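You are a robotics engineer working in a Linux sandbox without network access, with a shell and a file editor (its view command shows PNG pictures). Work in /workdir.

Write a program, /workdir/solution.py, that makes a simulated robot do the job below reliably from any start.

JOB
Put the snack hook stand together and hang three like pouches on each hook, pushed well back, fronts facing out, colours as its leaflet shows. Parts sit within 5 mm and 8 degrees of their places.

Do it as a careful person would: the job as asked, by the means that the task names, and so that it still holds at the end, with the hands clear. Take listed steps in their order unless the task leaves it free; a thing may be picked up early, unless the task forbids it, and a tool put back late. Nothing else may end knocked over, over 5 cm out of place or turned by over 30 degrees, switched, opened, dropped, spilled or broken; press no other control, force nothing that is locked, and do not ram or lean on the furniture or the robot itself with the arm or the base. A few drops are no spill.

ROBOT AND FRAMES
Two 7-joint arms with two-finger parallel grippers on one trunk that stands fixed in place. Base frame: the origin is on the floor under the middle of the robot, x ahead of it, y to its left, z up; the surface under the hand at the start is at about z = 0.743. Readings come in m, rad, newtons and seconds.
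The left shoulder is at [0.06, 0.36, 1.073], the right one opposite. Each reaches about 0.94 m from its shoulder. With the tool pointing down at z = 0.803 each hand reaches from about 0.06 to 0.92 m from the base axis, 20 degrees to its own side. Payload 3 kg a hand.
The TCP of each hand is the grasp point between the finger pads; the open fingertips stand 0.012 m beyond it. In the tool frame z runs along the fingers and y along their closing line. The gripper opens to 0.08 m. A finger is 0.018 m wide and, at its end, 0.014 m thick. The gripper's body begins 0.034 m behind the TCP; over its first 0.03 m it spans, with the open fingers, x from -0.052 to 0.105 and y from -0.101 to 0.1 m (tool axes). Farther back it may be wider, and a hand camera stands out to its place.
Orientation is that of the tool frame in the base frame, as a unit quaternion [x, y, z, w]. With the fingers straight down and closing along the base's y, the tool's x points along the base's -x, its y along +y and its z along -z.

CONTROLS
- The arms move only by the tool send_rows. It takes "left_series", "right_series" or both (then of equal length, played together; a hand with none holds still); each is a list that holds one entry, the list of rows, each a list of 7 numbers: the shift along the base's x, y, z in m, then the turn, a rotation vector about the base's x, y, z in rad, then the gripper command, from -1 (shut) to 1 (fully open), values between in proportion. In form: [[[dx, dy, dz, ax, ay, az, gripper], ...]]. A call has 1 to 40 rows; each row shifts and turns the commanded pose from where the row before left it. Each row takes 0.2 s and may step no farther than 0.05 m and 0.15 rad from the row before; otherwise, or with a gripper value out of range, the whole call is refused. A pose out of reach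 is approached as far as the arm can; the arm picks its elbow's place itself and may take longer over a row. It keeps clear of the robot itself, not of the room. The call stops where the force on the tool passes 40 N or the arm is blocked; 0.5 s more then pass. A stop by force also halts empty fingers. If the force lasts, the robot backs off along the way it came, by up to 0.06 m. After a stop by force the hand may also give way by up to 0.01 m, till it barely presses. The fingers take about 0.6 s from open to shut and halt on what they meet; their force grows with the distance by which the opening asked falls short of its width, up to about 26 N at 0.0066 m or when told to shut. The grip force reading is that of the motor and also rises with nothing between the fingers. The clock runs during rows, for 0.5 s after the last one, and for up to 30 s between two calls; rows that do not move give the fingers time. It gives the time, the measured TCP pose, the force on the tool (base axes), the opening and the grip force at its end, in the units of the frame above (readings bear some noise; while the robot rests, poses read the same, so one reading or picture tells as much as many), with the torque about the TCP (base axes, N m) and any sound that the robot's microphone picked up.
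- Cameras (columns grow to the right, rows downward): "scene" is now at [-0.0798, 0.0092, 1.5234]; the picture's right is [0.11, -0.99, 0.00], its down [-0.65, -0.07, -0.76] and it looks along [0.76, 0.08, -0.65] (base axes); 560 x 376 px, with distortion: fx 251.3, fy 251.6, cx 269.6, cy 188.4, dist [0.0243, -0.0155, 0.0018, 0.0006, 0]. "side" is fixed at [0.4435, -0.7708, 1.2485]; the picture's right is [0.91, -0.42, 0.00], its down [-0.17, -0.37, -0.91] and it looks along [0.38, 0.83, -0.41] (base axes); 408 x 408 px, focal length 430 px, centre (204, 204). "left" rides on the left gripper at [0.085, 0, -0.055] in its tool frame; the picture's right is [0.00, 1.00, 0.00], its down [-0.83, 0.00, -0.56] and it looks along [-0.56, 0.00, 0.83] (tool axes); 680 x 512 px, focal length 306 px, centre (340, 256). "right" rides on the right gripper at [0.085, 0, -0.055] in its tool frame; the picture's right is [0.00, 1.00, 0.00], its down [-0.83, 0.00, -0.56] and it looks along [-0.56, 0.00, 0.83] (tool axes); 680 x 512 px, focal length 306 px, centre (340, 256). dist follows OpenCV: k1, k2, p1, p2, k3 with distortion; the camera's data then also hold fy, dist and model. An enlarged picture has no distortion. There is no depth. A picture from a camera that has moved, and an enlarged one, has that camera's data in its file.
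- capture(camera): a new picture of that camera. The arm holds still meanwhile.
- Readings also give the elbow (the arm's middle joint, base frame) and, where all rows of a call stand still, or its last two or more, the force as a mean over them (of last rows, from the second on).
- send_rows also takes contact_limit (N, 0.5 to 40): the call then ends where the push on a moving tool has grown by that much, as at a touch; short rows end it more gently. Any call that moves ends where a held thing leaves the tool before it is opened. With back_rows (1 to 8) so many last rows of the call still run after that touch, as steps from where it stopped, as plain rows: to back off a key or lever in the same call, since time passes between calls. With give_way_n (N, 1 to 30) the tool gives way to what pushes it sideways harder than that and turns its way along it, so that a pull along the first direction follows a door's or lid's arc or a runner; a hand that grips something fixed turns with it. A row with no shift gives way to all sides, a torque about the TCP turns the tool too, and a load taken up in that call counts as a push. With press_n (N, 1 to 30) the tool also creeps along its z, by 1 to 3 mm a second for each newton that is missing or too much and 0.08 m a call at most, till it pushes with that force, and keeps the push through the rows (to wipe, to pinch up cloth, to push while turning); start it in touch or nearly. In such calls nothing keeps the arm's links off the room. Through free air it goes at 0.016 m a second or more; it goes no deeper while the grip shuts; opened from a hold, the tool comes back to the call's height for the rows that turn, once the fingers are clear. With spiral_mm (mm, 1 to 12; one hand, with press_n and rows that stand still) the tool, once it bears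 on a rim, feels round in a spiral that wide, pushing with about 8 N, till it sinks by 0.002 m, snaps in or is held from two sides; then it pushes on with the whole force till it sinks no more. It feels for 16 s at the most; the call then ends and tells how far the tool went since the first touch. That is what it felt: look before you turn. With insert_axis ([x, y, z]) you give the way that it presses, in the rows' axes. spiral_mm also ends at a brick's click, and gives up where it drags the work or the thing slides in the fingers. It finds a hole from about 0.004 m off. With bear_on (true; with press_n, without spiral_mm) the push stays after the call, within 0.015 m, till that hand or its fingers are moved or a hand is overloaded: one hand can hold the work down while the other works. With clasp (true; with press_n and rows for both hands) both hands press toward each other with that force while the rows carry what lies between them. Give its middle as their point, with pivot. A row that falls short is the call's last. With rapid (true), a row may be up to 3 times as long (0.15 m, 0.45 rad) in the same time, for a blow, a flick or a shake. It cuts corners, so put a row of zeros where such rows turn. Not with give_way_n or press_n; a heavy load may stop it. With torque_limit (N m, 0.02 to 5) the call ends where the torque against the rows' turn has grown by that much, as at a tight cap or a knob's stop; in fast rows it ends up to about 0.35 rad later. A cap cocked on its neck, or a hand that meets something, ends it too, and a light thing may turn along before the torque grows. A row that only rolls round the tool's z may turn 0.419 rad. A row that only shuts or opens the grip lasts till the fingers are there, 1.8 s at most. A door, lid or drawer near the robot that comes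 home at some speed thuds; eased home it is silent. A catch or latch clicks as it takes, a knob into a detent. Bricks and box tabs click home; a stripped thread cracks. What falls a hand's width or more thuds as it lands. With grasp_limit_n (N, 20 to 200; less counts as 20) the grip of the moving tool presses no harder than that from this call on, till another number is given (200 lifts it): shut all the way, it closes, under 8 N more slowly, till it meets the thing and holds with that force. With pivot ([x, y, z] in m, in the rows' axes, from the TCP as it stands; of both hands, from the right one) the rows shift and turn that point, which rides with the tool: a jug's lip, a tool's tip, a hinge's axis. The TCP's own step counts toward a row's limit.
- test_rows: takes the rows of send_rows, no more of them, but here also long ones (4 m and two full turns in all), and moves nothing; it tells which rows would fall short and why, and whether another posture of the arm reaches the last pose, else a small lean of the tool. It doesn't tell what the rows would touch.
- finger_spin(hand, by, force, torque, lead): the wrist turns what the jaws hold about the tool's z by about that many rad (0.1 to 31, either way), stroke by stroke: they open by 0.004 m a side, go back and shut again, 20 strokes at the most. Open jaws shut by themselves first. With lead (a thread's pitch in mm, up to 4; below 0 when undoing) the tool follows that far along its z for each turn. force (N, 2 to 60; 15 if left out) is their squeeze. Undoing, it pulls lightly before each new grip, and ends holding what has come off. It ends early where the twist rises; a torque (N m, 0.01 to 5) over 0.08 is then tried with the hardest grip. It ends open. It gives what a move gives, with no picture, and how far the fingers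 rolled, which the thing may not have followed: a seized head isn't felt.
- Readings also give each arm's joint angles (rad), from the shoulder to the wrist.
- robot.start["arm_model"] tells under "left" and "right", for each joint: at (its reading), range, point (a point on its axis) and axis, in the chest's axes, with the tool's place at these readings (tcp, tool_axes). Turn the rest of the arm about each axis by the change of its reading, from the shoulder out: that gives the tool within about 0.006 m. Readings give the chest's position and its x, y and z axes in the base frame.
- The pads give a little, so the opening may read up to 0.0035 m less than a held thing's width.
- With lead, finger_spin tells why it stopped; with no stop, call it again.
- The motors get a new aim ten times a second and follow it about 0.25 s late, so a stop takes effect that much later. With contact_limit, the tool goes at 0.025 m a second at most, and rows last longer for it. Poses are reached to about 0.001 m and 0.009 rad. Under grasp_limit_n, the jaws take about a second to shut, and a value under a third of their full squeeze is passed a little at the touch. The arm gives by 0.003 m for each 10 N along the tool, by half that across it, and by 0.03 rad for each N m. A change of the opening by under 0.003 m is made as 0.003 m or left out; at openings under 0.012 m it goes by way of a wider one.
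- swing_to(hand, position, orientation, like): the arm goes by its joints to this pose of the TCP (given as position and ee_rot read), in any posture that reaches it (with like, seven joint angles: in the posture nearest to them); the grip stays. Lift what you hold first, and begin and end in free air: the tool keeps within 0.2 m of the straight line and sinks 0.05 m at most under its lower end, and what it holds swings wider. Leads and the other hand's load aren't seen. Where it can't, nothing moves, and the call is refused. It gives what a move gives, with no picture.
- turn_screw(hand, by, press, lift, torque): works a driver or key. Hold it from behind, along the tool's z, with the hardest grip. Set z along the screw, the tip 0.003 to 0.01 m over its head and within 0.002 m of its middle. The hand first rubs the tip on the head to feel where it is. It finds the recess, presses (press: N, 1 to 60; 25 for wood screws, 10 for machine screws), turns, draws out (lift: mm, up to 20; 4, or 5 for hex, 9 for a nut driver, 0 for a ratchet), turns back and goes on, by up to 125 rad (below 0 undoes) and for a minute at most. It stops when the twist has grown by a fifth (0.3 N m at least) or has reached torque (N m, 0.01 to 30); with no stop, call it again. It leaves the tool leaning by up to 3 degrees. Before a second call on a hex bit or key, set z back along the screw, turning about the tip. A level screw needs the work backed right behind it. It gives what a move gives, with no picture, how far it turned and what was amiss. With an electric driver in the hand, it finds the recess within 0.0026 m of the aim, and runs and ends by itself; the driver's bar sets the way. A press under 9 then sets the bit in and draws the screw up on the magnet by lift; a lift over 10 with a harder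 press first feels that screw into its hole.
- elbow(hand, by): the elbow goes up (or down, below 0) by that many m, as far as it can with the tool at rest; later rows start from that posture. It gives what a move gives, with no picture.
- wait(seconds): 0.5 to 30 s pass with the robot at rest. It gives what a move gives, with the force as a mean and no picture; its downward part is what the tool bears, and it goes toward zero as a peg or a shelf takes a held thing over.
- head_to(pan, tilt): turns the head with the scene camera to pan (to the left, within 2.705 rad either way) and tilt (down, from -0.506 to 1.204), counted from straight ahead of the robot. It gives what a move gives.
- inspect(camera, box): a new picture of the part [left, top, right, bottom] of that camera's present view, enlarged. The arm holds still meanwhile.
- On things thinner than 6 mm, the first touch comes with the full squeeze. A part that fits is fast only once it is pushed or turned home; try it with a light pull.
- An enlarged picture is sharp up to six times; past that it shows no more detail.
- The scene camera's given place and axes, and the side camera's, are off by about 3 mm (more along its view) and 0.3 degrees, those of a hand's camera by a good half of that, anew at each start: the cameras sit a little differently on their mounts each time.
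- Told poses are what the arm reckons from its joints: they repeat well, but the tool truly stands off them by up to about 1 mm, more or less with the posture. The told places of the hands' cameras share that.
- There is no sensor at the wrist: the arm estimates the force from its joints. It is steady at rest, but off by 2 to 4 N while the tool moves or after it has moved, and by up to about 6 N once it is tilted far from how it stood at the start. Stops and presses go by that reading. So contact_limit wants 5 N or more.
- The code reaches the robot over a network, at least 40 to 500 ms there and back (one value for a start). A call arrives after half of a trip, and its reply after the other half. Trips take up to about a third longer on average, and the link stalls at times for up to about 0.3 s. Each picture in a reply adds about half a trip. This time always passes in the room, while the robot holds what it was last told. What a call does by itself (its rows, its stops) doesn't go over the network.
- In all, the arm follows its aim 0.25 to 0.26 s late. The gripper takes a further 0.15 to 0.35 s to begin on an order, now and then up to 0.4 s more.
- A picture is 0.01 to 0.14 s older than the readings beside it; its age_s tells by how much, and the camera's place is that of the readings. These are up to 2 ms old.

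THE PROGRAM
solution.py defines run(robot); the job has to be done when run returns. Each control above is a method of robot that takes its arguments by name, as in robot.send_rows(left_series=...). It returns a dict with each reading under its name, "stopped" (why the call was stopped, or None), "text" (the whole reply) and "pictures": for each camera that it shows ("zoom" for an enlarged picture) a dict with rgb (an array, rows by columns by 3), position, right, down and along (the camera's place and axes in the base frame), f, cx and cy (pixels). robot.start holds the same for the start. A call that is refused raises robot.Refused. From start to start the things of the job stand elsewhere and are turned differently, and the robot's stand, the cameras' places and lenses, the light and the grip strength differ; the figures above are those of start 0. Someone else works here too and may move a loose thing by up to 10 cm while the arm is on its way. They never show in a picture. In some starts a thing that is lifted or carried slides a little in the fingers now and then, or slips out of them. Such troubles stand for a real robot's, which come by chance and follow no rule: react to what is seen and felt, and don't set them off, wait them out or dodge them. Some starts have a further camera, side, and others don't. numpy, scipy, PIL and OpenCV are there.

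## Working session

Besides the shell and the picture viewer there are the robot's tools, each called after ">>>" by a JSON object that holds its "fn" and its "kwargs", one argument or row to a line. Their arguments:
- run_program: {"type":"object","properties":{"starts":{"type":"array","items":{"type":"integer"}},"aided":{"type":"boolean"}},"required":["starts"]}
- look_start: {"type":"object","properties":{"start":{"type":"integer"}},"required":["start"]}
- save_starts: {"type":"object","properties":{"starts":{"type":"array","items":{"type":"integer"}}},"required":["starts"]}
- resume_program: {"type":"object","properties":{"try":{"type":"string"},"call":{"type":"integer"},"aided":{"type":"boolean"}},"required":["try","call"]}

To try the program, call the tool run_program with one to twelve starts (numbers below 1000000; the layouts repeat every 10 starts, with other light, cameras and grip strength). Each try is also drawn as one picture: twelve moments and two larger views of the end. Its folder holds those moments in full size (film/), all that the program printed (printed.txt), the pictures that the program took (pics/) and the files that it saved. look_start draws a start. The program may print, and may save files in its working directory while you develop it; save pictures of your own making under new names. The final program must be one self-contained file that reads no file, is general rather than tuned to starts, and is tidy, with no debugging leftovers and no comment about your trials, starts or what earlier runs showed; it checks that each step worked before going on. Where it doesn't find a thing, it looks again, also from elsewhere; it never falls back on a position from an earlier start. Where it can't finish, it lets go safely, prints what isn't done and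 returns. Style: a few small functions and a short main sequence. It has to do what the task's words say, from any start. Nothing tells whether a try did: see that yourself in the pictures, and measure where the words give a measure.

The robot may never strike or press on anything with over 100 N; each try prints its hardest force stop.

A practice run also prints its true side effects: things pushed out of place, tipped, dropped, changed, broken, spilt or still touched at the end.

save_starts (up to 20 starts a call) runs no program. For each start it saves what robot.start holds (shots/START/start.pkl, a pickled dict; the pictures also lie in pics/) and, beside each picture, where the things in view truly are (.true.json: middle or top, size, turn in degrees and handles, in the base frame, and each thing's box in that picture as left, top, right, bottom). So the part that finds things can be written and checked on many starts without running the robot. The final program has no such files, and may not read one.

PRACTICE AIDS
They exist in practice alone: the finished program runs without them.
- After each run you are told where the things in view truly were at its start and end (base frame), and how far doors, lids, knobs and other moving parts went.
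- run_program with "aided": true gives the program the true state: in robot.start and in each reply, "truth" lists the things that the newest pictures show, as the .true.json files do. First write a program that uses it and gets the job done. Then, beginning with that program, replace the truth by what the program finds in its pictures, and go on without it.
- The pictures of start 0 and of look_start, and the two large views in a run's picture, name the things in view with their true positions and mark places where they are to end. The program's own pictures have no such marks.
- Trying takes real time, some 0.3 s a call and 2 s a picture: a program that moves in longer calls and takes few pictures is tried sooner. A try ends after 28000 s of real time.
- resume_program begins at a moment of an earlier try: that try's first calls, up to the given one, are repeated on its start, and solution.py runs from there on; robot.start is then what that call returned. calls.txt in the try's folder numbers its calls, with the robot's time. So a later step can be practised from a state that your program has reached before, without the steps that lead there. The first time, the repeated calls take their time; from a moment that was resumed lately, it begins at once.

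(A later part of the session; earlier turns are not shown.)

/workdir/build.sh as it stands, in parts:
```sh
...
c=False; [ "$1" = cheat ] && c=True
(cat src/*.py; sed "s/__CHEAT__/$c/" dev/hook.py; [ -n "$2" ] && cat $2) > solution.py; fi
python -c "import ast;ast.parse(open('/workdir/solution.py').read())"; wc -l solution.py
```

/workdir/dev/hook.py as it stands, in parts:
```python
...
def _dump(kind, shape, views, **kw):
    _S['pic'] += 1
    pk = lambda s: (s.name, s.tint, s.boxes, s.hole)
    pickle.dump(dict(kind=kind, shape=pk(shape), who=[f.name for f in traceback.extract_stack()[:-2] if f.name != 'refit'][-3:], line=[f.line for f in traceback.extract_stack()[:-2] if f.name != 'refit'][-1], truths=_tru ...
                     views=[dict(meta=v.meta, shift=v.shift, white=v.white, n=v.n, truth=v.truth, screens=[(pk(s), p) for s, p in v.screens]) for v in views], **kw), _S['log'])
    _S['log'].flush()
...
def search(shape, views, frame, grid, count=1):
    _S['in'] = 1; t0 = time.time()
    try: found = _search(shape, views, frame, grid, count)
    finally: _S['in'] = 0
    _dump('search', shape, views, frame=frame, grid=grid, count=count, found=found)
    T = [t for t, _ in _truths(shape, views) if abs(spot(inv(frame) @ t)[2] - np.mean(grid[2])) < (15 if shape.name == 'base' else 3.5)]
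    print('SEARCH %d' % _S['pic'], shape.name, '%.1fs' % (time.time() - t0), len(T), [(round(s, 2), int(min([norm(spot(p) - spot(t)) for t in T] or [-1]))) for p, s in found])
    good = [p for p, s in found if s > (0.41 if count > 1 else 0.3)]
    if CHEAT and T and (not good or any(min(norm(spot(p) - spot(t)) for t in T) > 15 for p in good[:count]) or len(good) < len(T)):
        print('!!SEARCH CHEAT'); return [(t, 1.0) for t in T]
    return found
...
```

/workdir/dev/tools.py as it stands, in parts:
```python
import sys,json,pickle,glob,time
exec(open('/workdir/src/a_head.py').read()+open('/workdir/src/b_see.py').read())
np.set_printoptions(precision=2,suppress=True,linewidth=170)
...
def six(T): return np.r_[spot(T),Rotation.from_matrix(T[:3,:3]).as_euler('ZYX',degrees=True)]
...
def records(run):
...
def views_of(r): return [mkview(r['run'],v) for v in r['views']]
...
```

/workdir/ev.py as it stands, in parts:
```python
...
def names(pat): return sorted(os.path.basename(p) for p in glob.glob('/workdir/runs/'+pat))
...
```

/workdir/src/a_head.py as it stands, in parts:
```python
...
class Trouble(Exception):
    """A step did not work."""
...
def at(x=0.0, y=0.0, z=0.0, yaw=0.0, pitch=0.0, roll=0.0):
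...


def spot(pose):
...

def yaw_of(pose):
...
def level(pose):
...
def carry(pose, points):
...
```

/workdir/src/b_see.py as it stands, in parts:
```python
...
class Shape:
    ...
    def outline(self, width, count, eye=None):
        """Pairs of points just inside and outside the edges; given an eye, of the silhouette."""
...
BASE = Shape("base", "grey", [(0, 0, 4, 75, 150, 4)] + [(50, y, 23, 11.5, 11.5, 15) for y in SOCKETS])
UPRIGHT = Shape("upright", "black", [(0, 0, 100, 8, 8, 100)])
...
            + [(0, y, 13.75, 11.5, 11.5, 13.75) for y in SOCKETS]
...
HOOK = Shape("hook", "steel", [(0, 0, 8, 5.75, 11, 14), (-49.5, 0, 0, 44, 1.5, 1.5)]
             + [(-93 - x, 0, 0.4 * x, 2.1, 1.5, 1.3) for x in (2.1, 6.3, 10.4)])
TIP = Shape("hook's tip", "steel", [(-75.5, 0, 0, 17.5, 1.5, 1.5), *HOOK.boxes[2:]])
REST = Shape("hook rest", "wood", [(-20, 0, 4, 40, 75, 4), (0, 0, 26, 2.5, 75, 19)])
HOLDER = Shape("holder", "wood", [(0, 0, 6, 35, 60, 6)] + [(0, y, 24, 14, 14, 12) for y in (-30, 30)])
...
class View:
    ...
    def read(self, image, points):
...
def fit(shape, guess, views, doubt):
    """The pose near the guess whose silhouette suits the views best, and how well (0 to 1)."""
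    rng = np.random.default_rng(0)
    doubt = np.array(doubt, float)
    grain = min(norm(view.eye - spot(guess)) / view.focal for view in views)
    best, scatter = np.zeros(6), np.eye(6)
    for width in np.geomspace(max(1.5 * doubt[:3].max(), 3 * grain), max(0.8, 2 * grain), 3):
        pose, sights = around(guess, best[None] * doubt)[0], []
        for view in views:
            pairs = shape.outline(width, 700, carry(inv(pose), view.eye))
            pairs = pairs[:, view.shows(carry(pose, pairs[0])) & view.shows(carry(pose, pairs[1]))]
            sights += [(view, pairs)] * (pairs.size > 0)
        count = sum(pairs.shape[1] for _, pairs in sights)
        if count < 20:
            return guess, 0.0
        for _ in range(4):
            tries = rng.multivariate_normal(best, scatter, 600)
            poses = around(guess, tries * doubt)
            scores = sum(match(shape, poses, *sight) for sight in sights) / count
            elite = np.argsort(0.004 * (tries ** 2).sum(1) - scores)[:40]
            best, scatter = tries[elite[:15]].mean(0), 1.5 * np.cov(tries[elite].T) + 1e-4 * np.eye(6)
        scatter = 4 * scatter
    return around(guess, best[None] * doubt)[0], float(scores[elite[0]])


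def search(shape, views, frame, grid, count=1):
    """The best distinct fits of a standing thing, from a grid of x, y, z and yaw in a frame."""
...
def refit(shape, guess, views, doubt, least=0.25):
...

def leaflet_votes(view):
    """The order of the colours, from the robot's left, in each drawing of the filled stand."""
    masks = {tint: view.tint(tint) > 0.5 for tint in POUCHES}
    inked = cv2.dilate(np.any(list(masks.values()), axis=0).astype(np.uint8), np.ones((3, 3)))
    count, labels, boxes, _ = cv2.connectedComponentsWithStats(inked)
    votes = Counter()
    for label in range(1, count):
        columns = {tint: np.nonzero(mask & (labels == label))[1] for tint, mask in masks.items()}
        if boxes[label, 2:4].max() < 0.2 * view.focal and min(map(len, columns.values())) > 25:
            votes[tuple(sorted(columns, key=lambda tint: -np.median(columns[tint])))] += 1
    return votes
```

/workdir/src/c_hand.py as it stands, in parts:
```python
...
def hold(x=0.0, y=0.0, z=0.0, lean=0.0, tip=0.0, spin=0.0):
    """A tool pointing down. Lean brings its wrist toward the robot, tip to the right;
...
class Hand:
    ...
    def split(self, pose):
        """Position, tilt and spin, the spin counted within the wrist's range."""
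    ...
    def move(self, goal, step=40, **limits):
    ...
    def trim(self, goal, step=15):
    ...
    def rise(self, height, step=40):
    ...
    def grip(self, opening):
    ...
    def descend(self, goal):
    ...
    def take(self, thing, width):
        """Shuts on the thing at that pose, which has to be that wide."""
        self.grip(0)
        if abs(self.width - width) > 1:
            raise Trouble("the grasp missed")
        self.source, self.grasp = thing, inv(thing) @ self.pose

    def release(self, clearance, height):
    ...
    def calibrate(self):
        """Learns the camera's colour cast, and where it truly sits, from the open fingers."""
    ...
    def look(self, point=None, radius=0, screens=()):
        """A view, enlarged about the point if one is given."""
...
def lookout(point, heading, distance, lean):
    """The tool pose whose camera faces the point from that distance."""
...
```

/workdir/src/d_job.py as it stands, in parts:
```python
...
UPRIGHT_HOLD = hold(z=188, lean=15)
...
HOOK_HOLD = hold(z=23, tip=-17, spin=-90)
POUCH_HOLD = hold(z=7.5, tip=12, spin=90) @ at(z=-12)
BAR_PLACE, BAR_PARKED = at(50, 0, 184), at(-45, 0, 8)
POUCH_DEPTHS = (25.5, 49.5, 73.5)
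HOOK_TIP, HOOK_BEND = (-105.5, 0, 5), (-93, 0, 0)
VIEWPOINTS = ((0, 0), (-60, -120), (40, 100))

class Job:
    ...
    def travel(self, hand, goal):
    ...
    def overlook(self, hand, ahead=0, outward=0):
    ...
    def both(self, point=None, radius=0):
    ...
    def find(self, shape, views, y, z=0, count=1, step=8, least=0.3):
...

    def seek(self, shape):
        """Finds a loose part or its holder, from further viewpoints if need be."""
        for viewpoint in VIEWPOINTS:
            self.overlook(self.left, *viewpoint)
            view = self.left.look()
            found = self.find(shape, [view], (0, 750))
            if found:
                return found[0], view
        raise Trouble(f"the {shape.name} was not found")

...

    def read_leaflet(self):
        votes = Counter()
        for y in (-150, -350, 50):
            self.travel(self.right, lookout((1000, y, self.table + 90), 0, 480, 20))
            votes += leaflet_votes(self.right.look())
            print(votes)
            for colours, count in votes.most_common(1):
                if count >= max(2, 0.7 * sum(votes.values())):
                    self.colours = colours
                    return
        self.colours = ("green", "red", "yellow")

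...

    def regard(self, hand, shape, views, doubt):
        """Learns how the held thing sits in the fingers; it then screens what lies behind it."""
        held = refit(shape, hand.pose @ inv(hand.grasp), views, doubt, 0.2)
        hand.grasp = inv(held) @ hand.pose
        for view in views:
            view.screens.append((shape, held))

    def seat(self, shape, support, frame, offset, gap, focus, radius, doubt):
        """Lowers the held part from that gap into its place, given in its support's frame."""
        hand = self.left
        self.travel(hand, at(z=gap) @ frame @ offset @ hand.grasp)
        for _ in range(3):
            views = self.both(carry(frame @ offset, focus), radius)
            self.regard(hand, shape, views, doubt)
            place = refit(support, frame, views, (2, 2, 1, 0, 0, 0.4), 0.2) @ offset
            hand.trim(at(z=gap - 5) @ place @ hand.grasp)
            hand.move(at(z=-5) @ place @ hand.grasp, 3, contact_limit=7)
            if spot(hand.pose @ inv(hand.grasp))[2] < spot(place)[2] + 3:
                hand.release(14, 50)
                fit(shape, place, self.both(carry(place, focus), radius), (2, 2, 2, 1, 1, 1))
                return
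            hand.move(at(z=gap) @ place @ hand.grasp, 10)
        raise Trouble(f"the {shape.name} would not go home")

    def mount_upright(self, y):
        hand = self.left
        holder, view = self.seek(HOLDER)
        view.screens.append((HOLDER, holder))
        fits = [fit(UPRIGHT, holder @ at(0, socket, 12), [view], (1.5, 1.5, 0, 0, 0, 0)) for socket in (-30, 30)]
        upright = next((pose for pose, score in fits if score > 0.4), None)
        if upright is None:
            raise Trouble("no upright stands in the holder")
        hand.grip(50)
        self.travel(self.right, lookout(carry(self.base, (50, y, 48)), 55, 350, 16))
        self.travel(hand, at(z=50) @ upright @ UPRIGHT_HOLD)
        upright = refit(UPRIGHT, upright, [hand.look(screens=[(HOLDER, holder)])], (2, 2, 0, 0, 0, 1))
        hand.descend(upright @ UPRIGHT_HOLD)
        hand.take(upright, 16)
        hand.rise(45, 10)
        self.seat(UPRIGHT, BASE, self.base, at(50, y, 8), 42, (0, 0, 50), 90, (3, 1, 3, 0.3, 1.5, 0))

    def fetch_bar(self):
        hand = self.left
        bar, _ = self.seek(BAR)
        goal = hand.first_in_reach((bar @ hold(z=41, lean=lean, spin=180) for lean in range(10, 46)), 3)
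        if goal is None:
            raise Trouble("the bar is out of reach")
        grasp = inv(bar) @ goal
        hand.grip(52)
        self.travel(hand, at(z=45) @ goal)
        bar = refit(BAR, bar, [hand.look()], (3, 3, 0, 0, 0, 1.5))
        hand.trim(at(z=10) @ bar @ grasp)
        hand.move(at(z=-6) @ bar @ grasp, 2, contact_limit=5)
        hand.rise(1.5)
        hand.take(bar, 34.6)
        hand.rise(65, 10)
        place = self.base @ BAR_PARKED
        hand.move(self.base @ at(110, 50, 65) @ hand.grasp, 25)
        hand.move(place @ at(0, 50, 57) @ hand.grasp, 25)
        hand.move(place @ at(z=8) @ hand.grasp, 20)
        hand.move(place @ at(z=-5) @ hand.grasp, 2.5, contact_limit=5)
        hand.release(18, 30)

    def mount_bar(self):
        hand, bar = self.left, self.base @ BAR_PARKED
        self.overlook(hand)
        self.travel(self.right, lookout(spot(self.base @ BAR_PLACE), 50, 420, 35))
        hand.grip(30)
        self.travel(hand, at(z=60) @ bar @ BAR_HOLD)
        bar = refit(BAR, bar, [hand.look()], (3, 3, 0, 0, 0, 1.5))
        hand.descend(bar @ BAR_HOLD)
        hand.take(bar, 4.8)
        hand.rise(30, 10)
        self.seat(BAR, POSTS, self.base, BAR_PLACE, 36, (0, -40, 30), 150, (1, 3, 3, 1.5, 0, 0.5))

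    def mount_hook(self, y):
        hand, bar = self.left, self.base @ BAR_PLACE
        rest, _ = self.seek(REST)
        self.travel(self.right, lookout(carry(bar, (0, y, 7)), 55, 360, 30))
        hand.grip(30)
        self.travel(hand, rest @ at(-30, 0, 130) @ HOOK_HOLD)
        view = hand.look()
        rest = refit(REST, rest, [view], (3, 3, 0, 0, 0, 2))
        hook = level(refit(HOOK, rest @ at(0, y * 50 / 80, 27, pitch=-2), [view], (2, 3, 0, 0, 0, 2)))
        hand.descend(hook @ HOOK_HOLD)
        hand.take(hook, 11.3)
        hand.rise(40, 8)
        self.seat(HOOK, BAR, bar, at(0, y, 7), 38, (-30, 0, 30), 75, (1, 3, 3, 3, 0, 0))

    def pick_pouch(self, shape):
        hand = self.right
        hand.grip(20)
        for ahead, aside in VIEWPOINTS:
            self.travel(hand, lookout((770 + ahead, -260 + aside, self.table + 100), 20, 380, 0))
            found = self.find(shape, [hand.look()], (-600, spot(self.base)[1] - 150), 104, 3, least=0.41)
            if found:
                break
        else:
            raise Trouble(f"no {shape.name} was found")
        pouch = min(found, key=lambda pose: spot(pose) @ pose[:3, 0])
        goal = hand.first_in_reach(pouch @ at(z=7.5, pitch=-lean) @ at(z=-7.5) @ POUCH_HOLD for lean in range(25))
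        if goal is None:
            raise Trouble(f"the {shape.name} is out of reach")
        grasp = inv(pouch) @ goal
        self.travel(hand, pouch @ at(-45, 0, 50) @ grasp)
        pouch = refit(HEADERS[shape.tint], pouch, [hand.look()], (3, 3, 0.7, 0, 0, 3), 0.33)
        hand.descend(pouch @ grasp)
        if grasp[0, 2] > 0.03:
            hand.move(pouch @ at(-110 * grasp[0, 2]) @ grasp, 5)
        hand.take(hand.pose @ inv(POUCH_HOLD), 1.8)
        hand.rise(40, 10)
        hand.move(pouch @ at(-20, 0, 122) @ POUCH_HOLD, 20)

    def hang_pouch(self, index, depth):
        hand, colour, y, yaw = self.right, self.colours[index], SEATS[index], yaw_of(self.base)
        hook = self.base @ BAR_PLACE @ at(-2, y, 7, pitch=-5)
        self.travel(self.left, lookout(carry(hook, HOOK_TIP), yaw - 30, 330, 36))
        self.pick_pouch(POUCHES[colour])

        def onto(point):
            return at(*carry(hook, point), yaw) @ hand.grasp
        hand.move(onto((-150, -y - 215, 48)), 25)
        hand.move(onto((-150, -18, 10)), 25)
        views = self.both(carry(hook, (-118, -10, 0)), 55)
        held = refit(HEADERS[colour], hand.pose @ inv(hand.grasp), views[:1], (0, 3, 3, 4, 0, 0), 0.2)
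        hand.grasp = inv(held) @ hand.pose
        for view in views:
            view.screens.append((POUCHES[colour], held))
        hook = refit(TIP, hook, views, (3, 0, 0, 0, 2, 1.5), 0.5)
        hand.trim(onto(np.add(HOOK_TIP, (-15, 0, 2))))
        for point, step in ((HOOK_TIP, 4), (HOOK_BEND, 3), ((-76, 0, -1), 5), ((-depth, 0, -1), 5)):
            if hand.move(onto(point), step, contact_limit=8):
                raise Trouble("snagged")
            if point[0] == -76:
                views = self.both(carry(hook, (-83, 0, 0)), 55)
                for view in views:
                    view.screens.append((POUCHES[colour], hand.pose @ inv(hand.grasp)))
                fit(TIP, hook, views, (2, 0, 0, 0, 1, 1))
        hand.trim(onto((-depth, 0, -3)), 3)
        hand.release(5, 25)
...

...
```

```bash
cd /workdir && python - <<'E'
s=open('src/b_see.py').read()
s=s.replace("shape.outline(width, 700, carry","shape.outline(width, 1200, carry")
s=s.replace('''        for _ in range(4):
            tries = rng.multivariate_normal(best, scatter, 600)''','''        for _ in range(6):
            tries = rng.multivariate_normal(best, scatter, 300)''')
s=s.replace('''            best, scatter = tries[elite[:15]].mean(0), 1.5 * np.cov(tries[elite].T) + 1e-4 * np.eye(6)
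        scatter = 4 * scatter
''','''            spread, best = tries[elite] - best, tries[elite[:15]].mean(0)
            scatter = 1.5 * spread.T @ spread / len(elite) + 1e-4 * np.eye(6)
        scatter = 4 * scatter + 0.03 * np.eye(6)
''')
s=s.replace('44, 1.5, 1.5)','44, 1.4, 1.4)').replace('17.5, 1.5, 1.5)','17.5, 1.4, 1.4)').replace('(-93 - x, 0, 0.4 * x, 2.1, 1.5, 1.3) for x in (2.1, 6.3, 10.4)','(-93 - x, 0, 0.4 * x, 1.25, 1.3, 1.3) for x in np.arange(1.25, 12, 2.5)')
s=s.replace('''def leaflet_votes''','''def register(view, shape, pose, point):
    """Shifts the view to show a fixed thing just at that pose, which cancels its errors at the point."""
    seen = refit(shape, pose, [view], (2, 2, 1, 0, 0, 0.3), 0.35)
    view.eye = view.eye + point - carry(seen @ inv(pose), point)


def leaflet_votes''')
open('src/b_see.py','w').write(s)
s=open('src/c_hand.py').read()
s=s.replace("self.source, self.grasp = thing, inv(thing) @ self.pose","self.source, self.grasp = self.pose, inv(thing) @ self.pose")
open('src/c_hand.py','w').write(s)
s=open('src/d_job.py').read()
s=s.replace("POUCH_HOLD = hold(z=7.5,","POUCH_HOLD = hold(z=5.5,").replace("(25.5, 49.5, 73.5)","(27.5, 51.5, 75)").replace("at(z=7.5, pitch=-lean) @ at(z=-7.5)","at(z=5.5, pitch=-lean) @ at(z=-5.5)")
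s=s.replace("VIEWPOINTS =","NUDGES = ((0, 0), (0, 0), (1.5, 0), (0, -2), (-1.5, 0), (0, 2))\nVIEWPOINTS =")
a=s.index("    def seek(self"); b=s.index("    def read_leaflet")
s=s[:a]+'''    def candidates(self, shape):
        """Where such a thing seems to stand among the parts, from one viewpoint after another."""
        for viewpoint in VIEWPOINTS:
            self.overlook(self.left, *viewpoint)
            yield from self.find(shape, [self.left.look()], (0, 750))
        raise Trouble(f"the {shape.name} was not found")

    def find_in_rack(self, shape, rack, slots):
        for frame in self.candidates(rack):
            view = self.left.look(carry(frame, (0, 0, 40)), 110, [(rack, frame)])
            for slot in slots:
                pose, score = fit(shape, frame @ slot, [view], (1.5, 2, 0, 0, 0, 1))
                if score > 0.6:
                    return pose, (rack, frame)

    def survey(self, height_doubt=0):
        for viewpoint in VIEWPOINTS:
            for hand in (self.left, self.right):
                self.overlook(hand, *viewpoint)
            views = self.both()
            for base in self.find(BASE, views, (-200, 350), step=12):
                self.base = refit(BASE, base, views, (6, 4, height_doubt, 0, 0, 1))
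                return
        raise Trouble("the base was not found")

    def get_bearings(self):
        """Calibrates the cameras, finds the base and feels its height."""
        for hand in (self.right, self.left):
            self.overlook(hand)
            hand.calibrate()
        self.survey(8)
        touch = self.base @ hold(-35, 30, 8 + 12)
        hand.grip(10)
        self.travel(hand, at(z=25) @ touch)
        if not hand.move(at(z=-6) @ touch, 2, contact_limit=5) or abs(spot(hand.pose - touch)[2]) > 6:
            raise Trouble("the base was not felt")
        self.table = spot(hand.pose)[2] - 8 - 12
        self.survey()

'''+s[b:]
a=s.index("    def regard(self"); b=s.index("    def fetch_bar")
s=s[:a]+'''    def seat(self, shape, support, frame, offset, gap, focus, radius, doubt):
        """Lowers the held part from that gap into its place, given in its support's frame."""
        hand, place = self.left, frame @ offset
        focus = carry(place, focus)
        self.travel(hand, at(z=gap) @ place @ hand.grasp)
        for nudge in NUDGES:
            held, views = hand.pose @ inv(hand.grasp), self.both(focus, radius)
            for view in views:
                register(view, support, frame, spot(held))
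            hand.grasp = inv(refit(shape, held, views, doubt)) @ hand.pose
            hand.trim(place @ at(*nudge, gap - 5) @ hand.grasp)
            hand.move(place @ at(*nudge, -5) @ hand.grasp, 3, contact_limit=7)
            if spot(hand.pose @ inv(hand.grasp) - place)[2] < 4:
                hand.release(14, 50)
                refit(shape, place, self.both(focus, radius), (2, 2, 2, 1, 1, 1), 0.4)
                return
            hand.move(at(z=gap) @ place @ hand.grasp, 10)
        raise Trouble(f"the {shape.name} would not go home")

    def mount_upright(self, y):
        hand = self.left
        upright, holder = self.find_in_rack(UPRIGHT, HOLDER, [at(0, -30, 12), at(0, 30, 12)])
        hand.grip(50)
        self.travel(self.right, lookout(carry(self.base, (50, y, 48)), 55, 350, 16))
        self.travel(hand, at(z=50) @ upright @ UPRIGHT_HOLD)
        upright = refit(UPRIGHT, upright, [hand.look(screens=[holder])], (2, 2, 0, 0, 0, 1), 0.5)
        hand.descend(upright @ UPRIGHT_HOLD)
        hand.take(upright, 16)
        hand.rise(45, 10)
        self.seat(UPRIGHT, BASE, self.base, at(50, y, 8), 42, (0, 0, 45), 75, (3, 2, 3, 0.3, 1.5, 0))

'''+s[b:]
s=s.replace("bar, _ = self.seek(BAR)","bar = next(self.candidates(BAR))")
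s=s.replace('''        bar = refit(BAR, bar, [hand.look()], (3, 3, 0, 0, 0, 1.5))
        hand.descend''','''        bar = refit(BAR, bar, self.both(), (2, 2, 0, 0, 0, 1))
        hand.descend''').replace("150, (1, 3, 3, 1.5, 0, 0.5))","150, (2, 3, 3, 1.5, 0, 0.5))")
a=s.index("        rest, _ = self.seek(REST)"); b=s.index("    def pick_pouch")
s=s[:a]+'''        hook, rest = self.find_in_rack(HOOK, REST, [at(0, slot, 27, pitch=-2) for slot in (50, 0, -50)])
        self.travel(self.right, lookout(carry(bar, (0, y, 20)), yaw_of(bar) + 30, 340, 33))
        hand.grip(30)
        self.travel(hand, hook @ at(-30, -50, 100) @ HOOK_HOLD)
        hook = level(refit(HOOK, hook, [hand.look(screens=[rest])], (2, 2, 0, 0, 0, 1.5), 0.55))
        hand.descend(hook @ HOOK_HOLD)
        hand.take(hook, 11.3)
        hand.rise(40, 8)
        self.seat(HOOK, BAR, bar, at(0, y, 8), 38, (-30, 0, 25), 75, (1.5, 3, 3, 2, 1, 0))

'''+s[b:]
s=s.replace("hand.trim(onto(np.add(HOOK_TIP, (-15, 0, 2))))","hand.trim(onto((-120, 0, 7.5)))").replace("((HOOK_TIP, 4), (HOOK_BEND, 3), ((-76, 0, -1), 5), ((-depth, 0, -1), 5))","(((-105, 0, 5.5), 4), ((-93, 0, 2.5), 3), ((-76, 0, 1.5), 5), ((-depth, 0, 0), 5))").replace("onto((-depth, 0, -3))","onto((-depth, 0, -2))")
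open('src/d_job.py','w').write(s)
s=open('dev/hook.py').read()
s=s.replace("view.eye","view.eye").replace("shift=v.shift,","shift=v.eye - 1000 * np.array(v.meta['position']),").replace("(round(s, 2), int(min","(round(float(s), 2), int(min")
open('dev/hook.py','w').write(s)
E
cat > t21.py <<'E'
exec(open('/workdir/ev.py').read().split("if __name__")[0])
for run in names('01[56]*'):
    for r in records(run):
        if r['kind']=='search' and r['shape'][0] in ('hook rest',) or (r['kind']=='search' and r['shape'][0]=='holder' and r['id']<25 and run[-1] in '345'):
            v=views_of(r); out=''
            for rack,sh,slots in ((REST,HOOK,[at(0, s, 27, pitch=-2) for s in (50, 0, -50)]),(HOLDER,UPRIGHT,[at(0, -30, 12), at(0, 30, 12)]))[:1+(r['shape'][0]=='holder')]:
                for f,k in search(rack,v,r['frame'],r['grid']):
                    if k<0.3: continue
                    v[0].screens=v[0].screens[:1]+[(rack,f)]
                    out+=' %s %.2f %s'%(rack.name,k,[round(fit(sh,f@s,v,(1.5,2,0,0,0,1))[1],2) for s in slots])
                v[0].screens=v[0].screens[:1]
            print(run,r['id'],out,flush=True)
        if r['kind']=='fit' and r['shape'][0]=='hook' and tuple(r['doubt'])==(2,3,0,0,0,2):
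            v=views_of(r); t=min(r['truths'],key=lambda t:norm(spot(t[0])-spot(r['guess'])))[0]; p,k=fit(HOOK,t@at(1,1),v,(2,2,0,0,0,1.5))
            print('    close',six(inv(t)@p),round(k,2),'false',[round(fit(HOOK,t@at(x,y),v,(2,2,0,0,0,1.5))[1],2) for x,y in ((0,25),(30,0),(-30,0),(20,20))])
E
time python t21.py
```

```text
015_start21 33  hook rest 0.52 [0.73, 0.76, 0.84] hook rest 0.35 [0.35, 0.29, 0.27]
    close [ 0.22  0.15 -0.   -0.07  0.   -0.  ] 0.87 false [0.87, 0.66, 0.39, 0.37]
015_start21 39  hook rest 0.58 [0.38, 0.81, 0.9] hook rest 0.35 [0.37, 0.31, 0.27]
    close [-0.23  0.7  -0.    0.78  0.    0.  ] 0.87 false [0.26, 0.59, 0.41, 0.52]
015_start21 47  hook rest 0.61 [0.4, 0.18, 0.93] hook rest 0.34 [0.39, 0.31, 0.27]
    close [-0.58  0.18  0.    0.87  0.    0.  ] 0.88 false [0.62, 0.57, 0.45, 0.44]
015_start22 28  hook rest 0.61 [0.93, 0.97, 0.92] hook rest 0.35 [0.4, 0.32, 0.32]
    close [ 3.98  1.83 -0.    0.41  0.    0.  ] 0.88 false [0.89, 0.68, 0.39, 0.65]
015_start22 34  hook rest 0.66 [0.19, 0.98, 0.92] hook rest 0.36 [0.42, 0.33, 0.32]
    close [ 0.97  0.91 -0.   -0.27  0.    0.  ] 0.86 false [0.26, 0.68, 0.43, 0.54]
015_start22 40  hook rest 0.70 [0.17, 0.16, 0.94] hook rest 0.36 [0.4, 0.33, 0.34]
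    close [ 0.68 -1.04 -0.   -0.71  0.    0.  ] 0.77 false [0.26, 0.54, 0.43, 0.22]
016_start23 18  hook rest 0.49 [0.8, 0.9, 0.89] hook rest 0.31 [0.19, 0.46, 0.25] holder 0.56 [0.02, -0.0] holder 0.55 [0.45, 0.38]
016_start24 19  hook rest 0.52 [0.87, 0.89, 0.96] holder 0.55 [0.88, 0.86] holder 0.49 [0.03, 0.0]
016_start25 13  hook rest 0.47 [0.88, 0.9, 0.93] hook rest 0.42 [0.33, 0.37, 0.26] holder 0.57 [0.01, 0.01] holder 0.52 [0.7, 0.72]
016_start25 20  hook rest 0.47 [0.89, 0.91, 0.93] hook rest 0.41 [0.33, 0.38, 0.27] holder 0.57 [0.0, 0.0] holder 0.52 [0.51, 0.58]
016_start26 44  hook rest 0.52 [0.89, 0.94, 0.94]
    close [3.1  2.31 0.   0.06 0.   0.  ] 0.86 false [0.77, 0.57, 0.39, 0.25]
016_start26 57  hook rest 0.54 [0.9, 0.93, 0.96]
    close [1.91 2.05 0.   0.06 0.   0.  ] 0.9 false [0.91, 0.61, 0.42, 0.5]
016_start26 63  hook rest 0.59 [0.24, 0.94, 0.97]
    close [ 1.75  0.68 -0.   -0.32  0.    0.  ] 0.87 false [0.28, 0.66, 0.42, 0.14]
016_start26 69  hook rest 0.63 [0.22, 0.26, 0.96]
    close [ 0.88  0.56  0.   -0.31  0.    0.  ] 0.86 false [0.29, 0.55, 0.43, 0.49]
real	1m17.789s
user	1m7.539s
sys	0m6.941s
```

```bash
cd /workdir && ls && cat build.sh && cat src/a_head.py && cat src/b_see.py
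```

```text
build.sh
dev
ev.py
fl.sh
mont.py
old
pics
pr.sh
rep.sh
runs
shots
show.py
solution.py
src
start0
t1.py
t10.py
t11.py
t12.py
t13.py
t14.py
t15.py
t16.py
t17.py
t18.py
t19.py
t2.py
t20.py
t21.py
t3.py
t4.py
t5.py
t6.py
t7.py
t8.py
t9.py
v
#!/bin/bash
# build.sh final | dev | cheat
cd /workdir
if [ "$1" = final ]; then cat src/*.py > solution.py; else
c=False; [ "$1" = cheat ] && c=True
(cat src/*.py; sed "s/__CHEAT__/$c/" dev/hook.py; [ -n "$2" ] && cat $2) > solution.py; fi
python -c "import ast;ast.parse(open('/workdir/solution.py').read())"; wc -l solution.py
"""Builds the snack hook stand and hangs three like pouches on each of its hooks.

Lengths are in mm and angles in degrees. A pose is a 4 x 4 matrix in the base frame.
A thing's own x axis points away from the robot, its y to the left and its z up.
"""
from collections import Counter
from functools import partial

import cv2
import numpy as np
from numpy.linalg import inv, norm
from scipy.spatial.transform import Rotation


class Trouble(Exception):
    """A step did not work."""


# ---------------------------------------------------------------- poses

def at(x=0.0, y=0.0, z=0.0, yaw=0.0, pitch=0.0, roll=0.0):
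    pose = np.eye(4)
    pose[:3, :3] = Rotation.from_euler("ZYX", [yaw, pitch, roll], degrees=True).as_matrix()
    pose[:3, 3] = x, y, z
    return pose


def spot(pose):
    return pose[:3, 3]


def yaw_of(pose):
    return np.degrees(np.arctan2(-pose[0, 1], pose[1, 1]))


def level(pose):
    return at(*spot(pose), yaw_of(pose))


def carry(pose, points):
    return np.asarray(points) @ pose[:3, :3].T + spot(pose)


def turn_between(start, end):
    return Rotation.from_matrix(end[:3, :3] @ start[:3, :3].T).as_rotvec()


def near(one, other, distance, angle):
    return (norm(spot(one) - spot(other)) <= distance
            and np.degrees(norm(turn_between(one, other))) <= angle)


# ---------------------------------------------------------------- shapes

class Shape:
    """A thing's tint and its body as boxes: middle x, y, z, then half sizes."""

    def __init__(self, name, tint, boxes, hole=0):
        self.name, self.tint, self.boxes, self.hole = name, tint, np.array(boxes, float), hole

    def outline(self, width, count, eye=None):
        """Pairs of points just inside and outside the edges; given an eye, of the silhouette."""
        rng = np.random.default_rng(0)
        share = self.boxes[:, 3:].ravel() ** 0.8
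        box, axis = np.divmod(rng.choice(share.size, count, p=share / share.sum()), 3)
        middle, half, along = self.boxes[box, :3], self.boxes[box, 3:], np.eye(3)[axis]
        out = rng.choice([-1, 1], (count, 3)) * (1 - along)
        edge = middle + half * (out + along * rng.uniform(-0.9, 0.9, (count, 1)))
        step = width * rng.uniform(0.2, 1, (count, 1))
        pairs = np.array([edge - np.minimum(step, half) * out, edge + step * out])
        if eye is not None:
            pairs = pairs[:, ~self.hides(eye, edge + 0.2 * out, np.inf)]
        if self.hole:
            angle = np.linspace(0, 2 * np.pi, count // 8, endpoint=False)
            ring = np.column_stack([0 * angle, np.cos(angle), np.sin(angle)])
            step = np.minimum(step[:len(ring)], self.hole)
            pairs = np.hstack([pairs, [ring * (self.hole + step), ring * (self.hole - step)]])
        return pairs

    def hides(self, eye, points, depth=1.0):
        """Which rays from the eye through the points meet the body within that depth."""
        rays = (points - eye)[:, None] + 1e-9
        middle, half = (self.boxes[:, :3] - eye) / rays, self.boxes[:, 3:] / abs(rays)
        enter, leave = (middle - half).max(2), (middle + half).min(2)
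        return ((enter < leave) & (enter < depth) & (leave > 0)).any(1)


def pads(opening):
    return Shape("pads", "black", [(0.2, s * (opening / 2 + 5), 2.55, 8.85, 4.67, 7.45) for s in (-1, 1)])


def gripper(opening):
    fingers = [(0, s * (opening / 2 + y), z, 11, half_y, half_z) for s in (-1, 1)
               for y, z, half_y, half_z in ((7.5, 3, 8.5, 10.5), (18, -21, 10, 14))]
    return Shape("gripper", None, fingers + [(0, 0, -70, 26, 102, 36)])


SOCKETS = (-135, 135)
SEATS = (80, 0, -80)
BASE = Shape("base", "grey", [(0, 0, 4, 75, 150, 4)] + [(50, y, 23, 11.5, 11.5, 15) for y in SOCKETS])
UPRIGHT = Shape("upright", "black", [(0, 0, 100, 8, 8, 100)])
POSTS = Shape("pair of uprights", "black", [(50, y, 123, 8, 8, 85) for y in SOCKETS])
BAR = Shape("bar", "red", [(0, 0, 14.1, 2.5, 124, 11.9)]
            + [(0, y, 13.75, 11.5, 11.5, 13.75) for y in SOCKETS]
            + [(0, y + lug, 29, 2.5, 1.5, 3) for y in SEATS for lug in (-15, 15)])
HOOK = Shape("hook", "steel", [(0, 0, 8, 5.75, 11, 14), (-49.5, 0, 0, 44, 1.4, 1.4)]
             + [(-93 - x, 0, 0.4 * x, 1.25, 1.3, 1.3) for x in np.arange(1.25, 12, 2.5)])
TIP = Shape("hook's tip", "steel", [(-75.5, 0, 0, 17.5, 1.4, 1.4), *HOOK.boxes[2:]])
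REST = Shape("hook rest", "wood", [(-20, 0, 4, 40, 75, 4), (0, 0, 26, 2.5, 75, 19)])
HOLDER = Shape("holder", "wood", [(0, 0, 6, 35, 60, 6)] + [(0, y, 24, 14, 14, 12) for y in (-30, 30)])
POUCHES = {tint: Shape(tint + " pouch", tint, [(0, 0, -43, 1, 33, 57)], hole=6)
           for tint in ("green", "red", "yellow")}
HEADERS = {tint: Shape(tint + " pouch", tint, [(0, 0, -4, 1, 33, 18)], hole=6) for tint in POUCHES}


# ---------------------------------------------------------------- seeing

HUES = {"red": (358, 18, 0.15), "yellow": (45, 18, 0.45), "green": (105, 40, 0.2), "wood": (32, 16, 0.25)}


def ramp(value, low, high):
    return np.clip((value - low) / (high - low), 0, 1)


class View:
    """A picture with its camera's pose, and the (shape, pose) screens that hide parts of it."""

    def __init__(self, picture, shift=0.0, white=1.0, screens=()):
        self.rgb = (picture["rgb"] / white).astype(np.float32)
        self.eye = 1000 * np.array(picture["position"]) + shift
        self.axes = np.column_stack([picture[key] for key in ("right", "down", "along")])
        self.focal, self.centre = picture["f"], np.array([picture["cx"], picture["cy"]])
        self.size = np.array(self.rgb.shape[1::-1])
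        self.screens, self.tints = screens, {}

    def pixels(self, points):
        seen = (points - self.eye) @ self.axes
        return seen[..., :2] * self.focal / np.maximum(seen[..., 2:], 1) + self.centre

    def shows(self, points):
        shown = (abs(self.pixels(points) - self.size / 2) < self.size / 2 - 2).all(1)
        for shape, pose in self.screens:
            shown &= ~shape.hides(carry(inv(pose), self.eye), carry(inv(pose), points))
        return shown

    def read(self, image, points):
        where = (self.pixels(points) - 0.5).astype(np.float32)
        return cv2.remap(image, where, None, cv2.INTER_LINEAR, borderMode=cv2.BORDER_REPLICATE)

    def tint(self, name):
        """How well each pixel has that tint, from 0 to 1."""
        if name not in self.tints:
            hue, strength, light = cv2.split(cv2.cvtColor(self.rgb + 0.02, cv2.COLOR_RGB2HSV))
            dark = ramp(light, 0.62, 0.35)
            if name == "black":
                match = dark * ramp(strength, 0.6, 0.4)
            elif name == "grey":
                match = (1 - dark) * ramp(strength, 0.27, 0.1)
            else:
                middle, span, least = HUES[name]
                off = abs((hue - middle + 180) % 360 - 180)
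                match = ramp(off, span, 0.6 * span) * ramp(strength, least, least + 0.25)
            self.tints[name] = match.astype(np.float32)
        return self.tints[name]


def match(shape, poses, view, pairs):
    """For each pose, the sum over the pairs of how the tint falls off from inside to outside.
    Bare steel has no tint of its own, so any change of colour counts there."""
    points = pairs.reshape(-1, 3) @ poses[:, :3, :3].transpose(0, 2, 1) + poses[:, None, :3, 3]
    if shape.tint == "steel":
        inner, outer = np.split(np.sqrt(view.read(view.rgb, points)), 2, axis=1)
        return ramp(abs(inner - outer).sum(2), 0, 0.3).sum(1)
    inner, outer = np.split(view.read(view.tint(shape.tint), points), 2, axis=1)
    return (inner - outer).sum(1)


def around(guess, steps):
    """Poses at these steps (x, y, z, then turns about x, y, z) from the guess, in its own axes."""
    moves = np.tile(np.eye(4), (len(steps), 1, 1))
    moves[:, :3, :3] = Rotation.from_rotvec(steps[:, 3:], degrees=True).as_matrix()
    moves[:, :3, 3] = steps[:, :3]
    return guess @ moves


def fit(shape, guess, views, doubt):
    """The pose near the guess whose silhouette suits the views best, and how well (0 to 1)."""
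    rng = np.random.default_rng(0)
    doubt = np.array(doubt, float)
    grain = min(norm(view.eye - spot(guess)) / view.focal for view in views)
    best, scatter = np.zeros(6), np.eye(6)
    for width in np.geomspace(max(1.5 * doubt[:3].max(), 3 * grain), max(0.8, 2 * grain), 3):
        pose, sights = around(guess, best[None] * doubt)[0], []
        for view in views:
            pairs = shape.outline(width, 1200, carry(inv(pose), view.eye))
            pairs = pairs[:, view.shows(carry(pose, pairs[0])) & view.shows(carry(pose, pairs[1]))]
            sights += [(view, pairs)] * (pairs.size > 0)
        count = sum(pairs.shape[1] for _, pairs in sights)
        if count < 20:
            return guess, 0.0
        for _ in range(6):
            tries = rng.multivariate_normal(best, scatter, 300)
            poses = around(guess, tries * doubt)
            scores = sum(match(shape, poses, *sight) for sight in sights) / count
            elite = np.argsort(0.004 * (tries ** 2).sum(1) - scores)[:40]
            spread, best = tries[elite] - best, tries[elite[:15]].mean(0)
            scatter = 1.5 * spread.T @ spread / len(elite) + 1e-4 * np.eye(6)
        scatter = 4 * scatter + 0.03 * np.eye(6)
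    return around(guess, best[None] * doubt)[0], float(scores[elite[0]])


def search(shape, views, frame, grid, count=1):
    """The best distinct fits of a standing thing, from a grid of x, y, z and yaw in a frame."""
    steps = np.array(np.meshgrid(*grid[:3], 0, 0, grid[3])).reshape(6, -1).T.astype(float)
    poses, pairs = around(frame, steps), shape.outline(1.2 * np.diff(grid[0])[0], 160)
    scores = np.concatenate([sum(match(shape, poses[i:i + 4000], view, pairs) for view in views)
                             for i in range(0, len(poses), 4000)])
    fits = []
    for _ in range(count + 4):
        guess = poses[scores.argmax()]
        scores[norm(poses[:, :3, 3] - spot(guess), axis=1) < 30] = -np.inf
        pose, score = fit(shape, guess, views, (6, 6, 0, 0, 0, 5))
        shown = np.any([view.shows(carry(pose, pairs[0])) for view in views], axis=0)
        fits.append((pose, score * shown.mean()))
    found = []
    for pose, score in sorted(fits, key=lambda item: -item[1]):
        if not any(near(pose, other, 70, 180) for other, _ in found):
            found.append((pose, score))
    return found



def refit(shape, guess, views, doubt, least=0.25):
    pose, score = fit(shape, guess, views, doubt)
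    if score < least:
        raise Trouble(f"the {shape.name} is not where it should be")
    return pose


def register(view, shape, pose, point):
    """Shifts the view to show a fixed thing just at that pose, which cancels its errors at the point."""
    seen = refit(shape, pose, [view], (2, 2, 1, 0, 0, 0.3), 0.35)
    view.eye = view.eye + point - carry(seen @ inv(pose), point)


def leaflet_votes(view):
    """The order of the colours, from the robot's left, in each drawing of the filled stand."""
    masks = {tint: view.tint(tint) > 0.5 for tint in POUCHES}
    inked = cv2.dilate(np.any(list(masks.values()), axis=0).astype(np.uint8), np.ones((3, 3)))
    count, labels, boxes, _ = cv2.connectedComponentsWithStats(inked)
    votes = Counter()
    for label in range(1, count):
        columns = {tint: np.nonzero(mask & (labels == label))[1] for tint, mask in masks.items()}
        if boxes[label, 2:4].max() < 0.2 * view.focal and min(map(len, columns.values())) > 25:
            votes[tuple(sorted(columns, key=lambda tint: -np.median(columns[tint])))] += 1
    return votes
```

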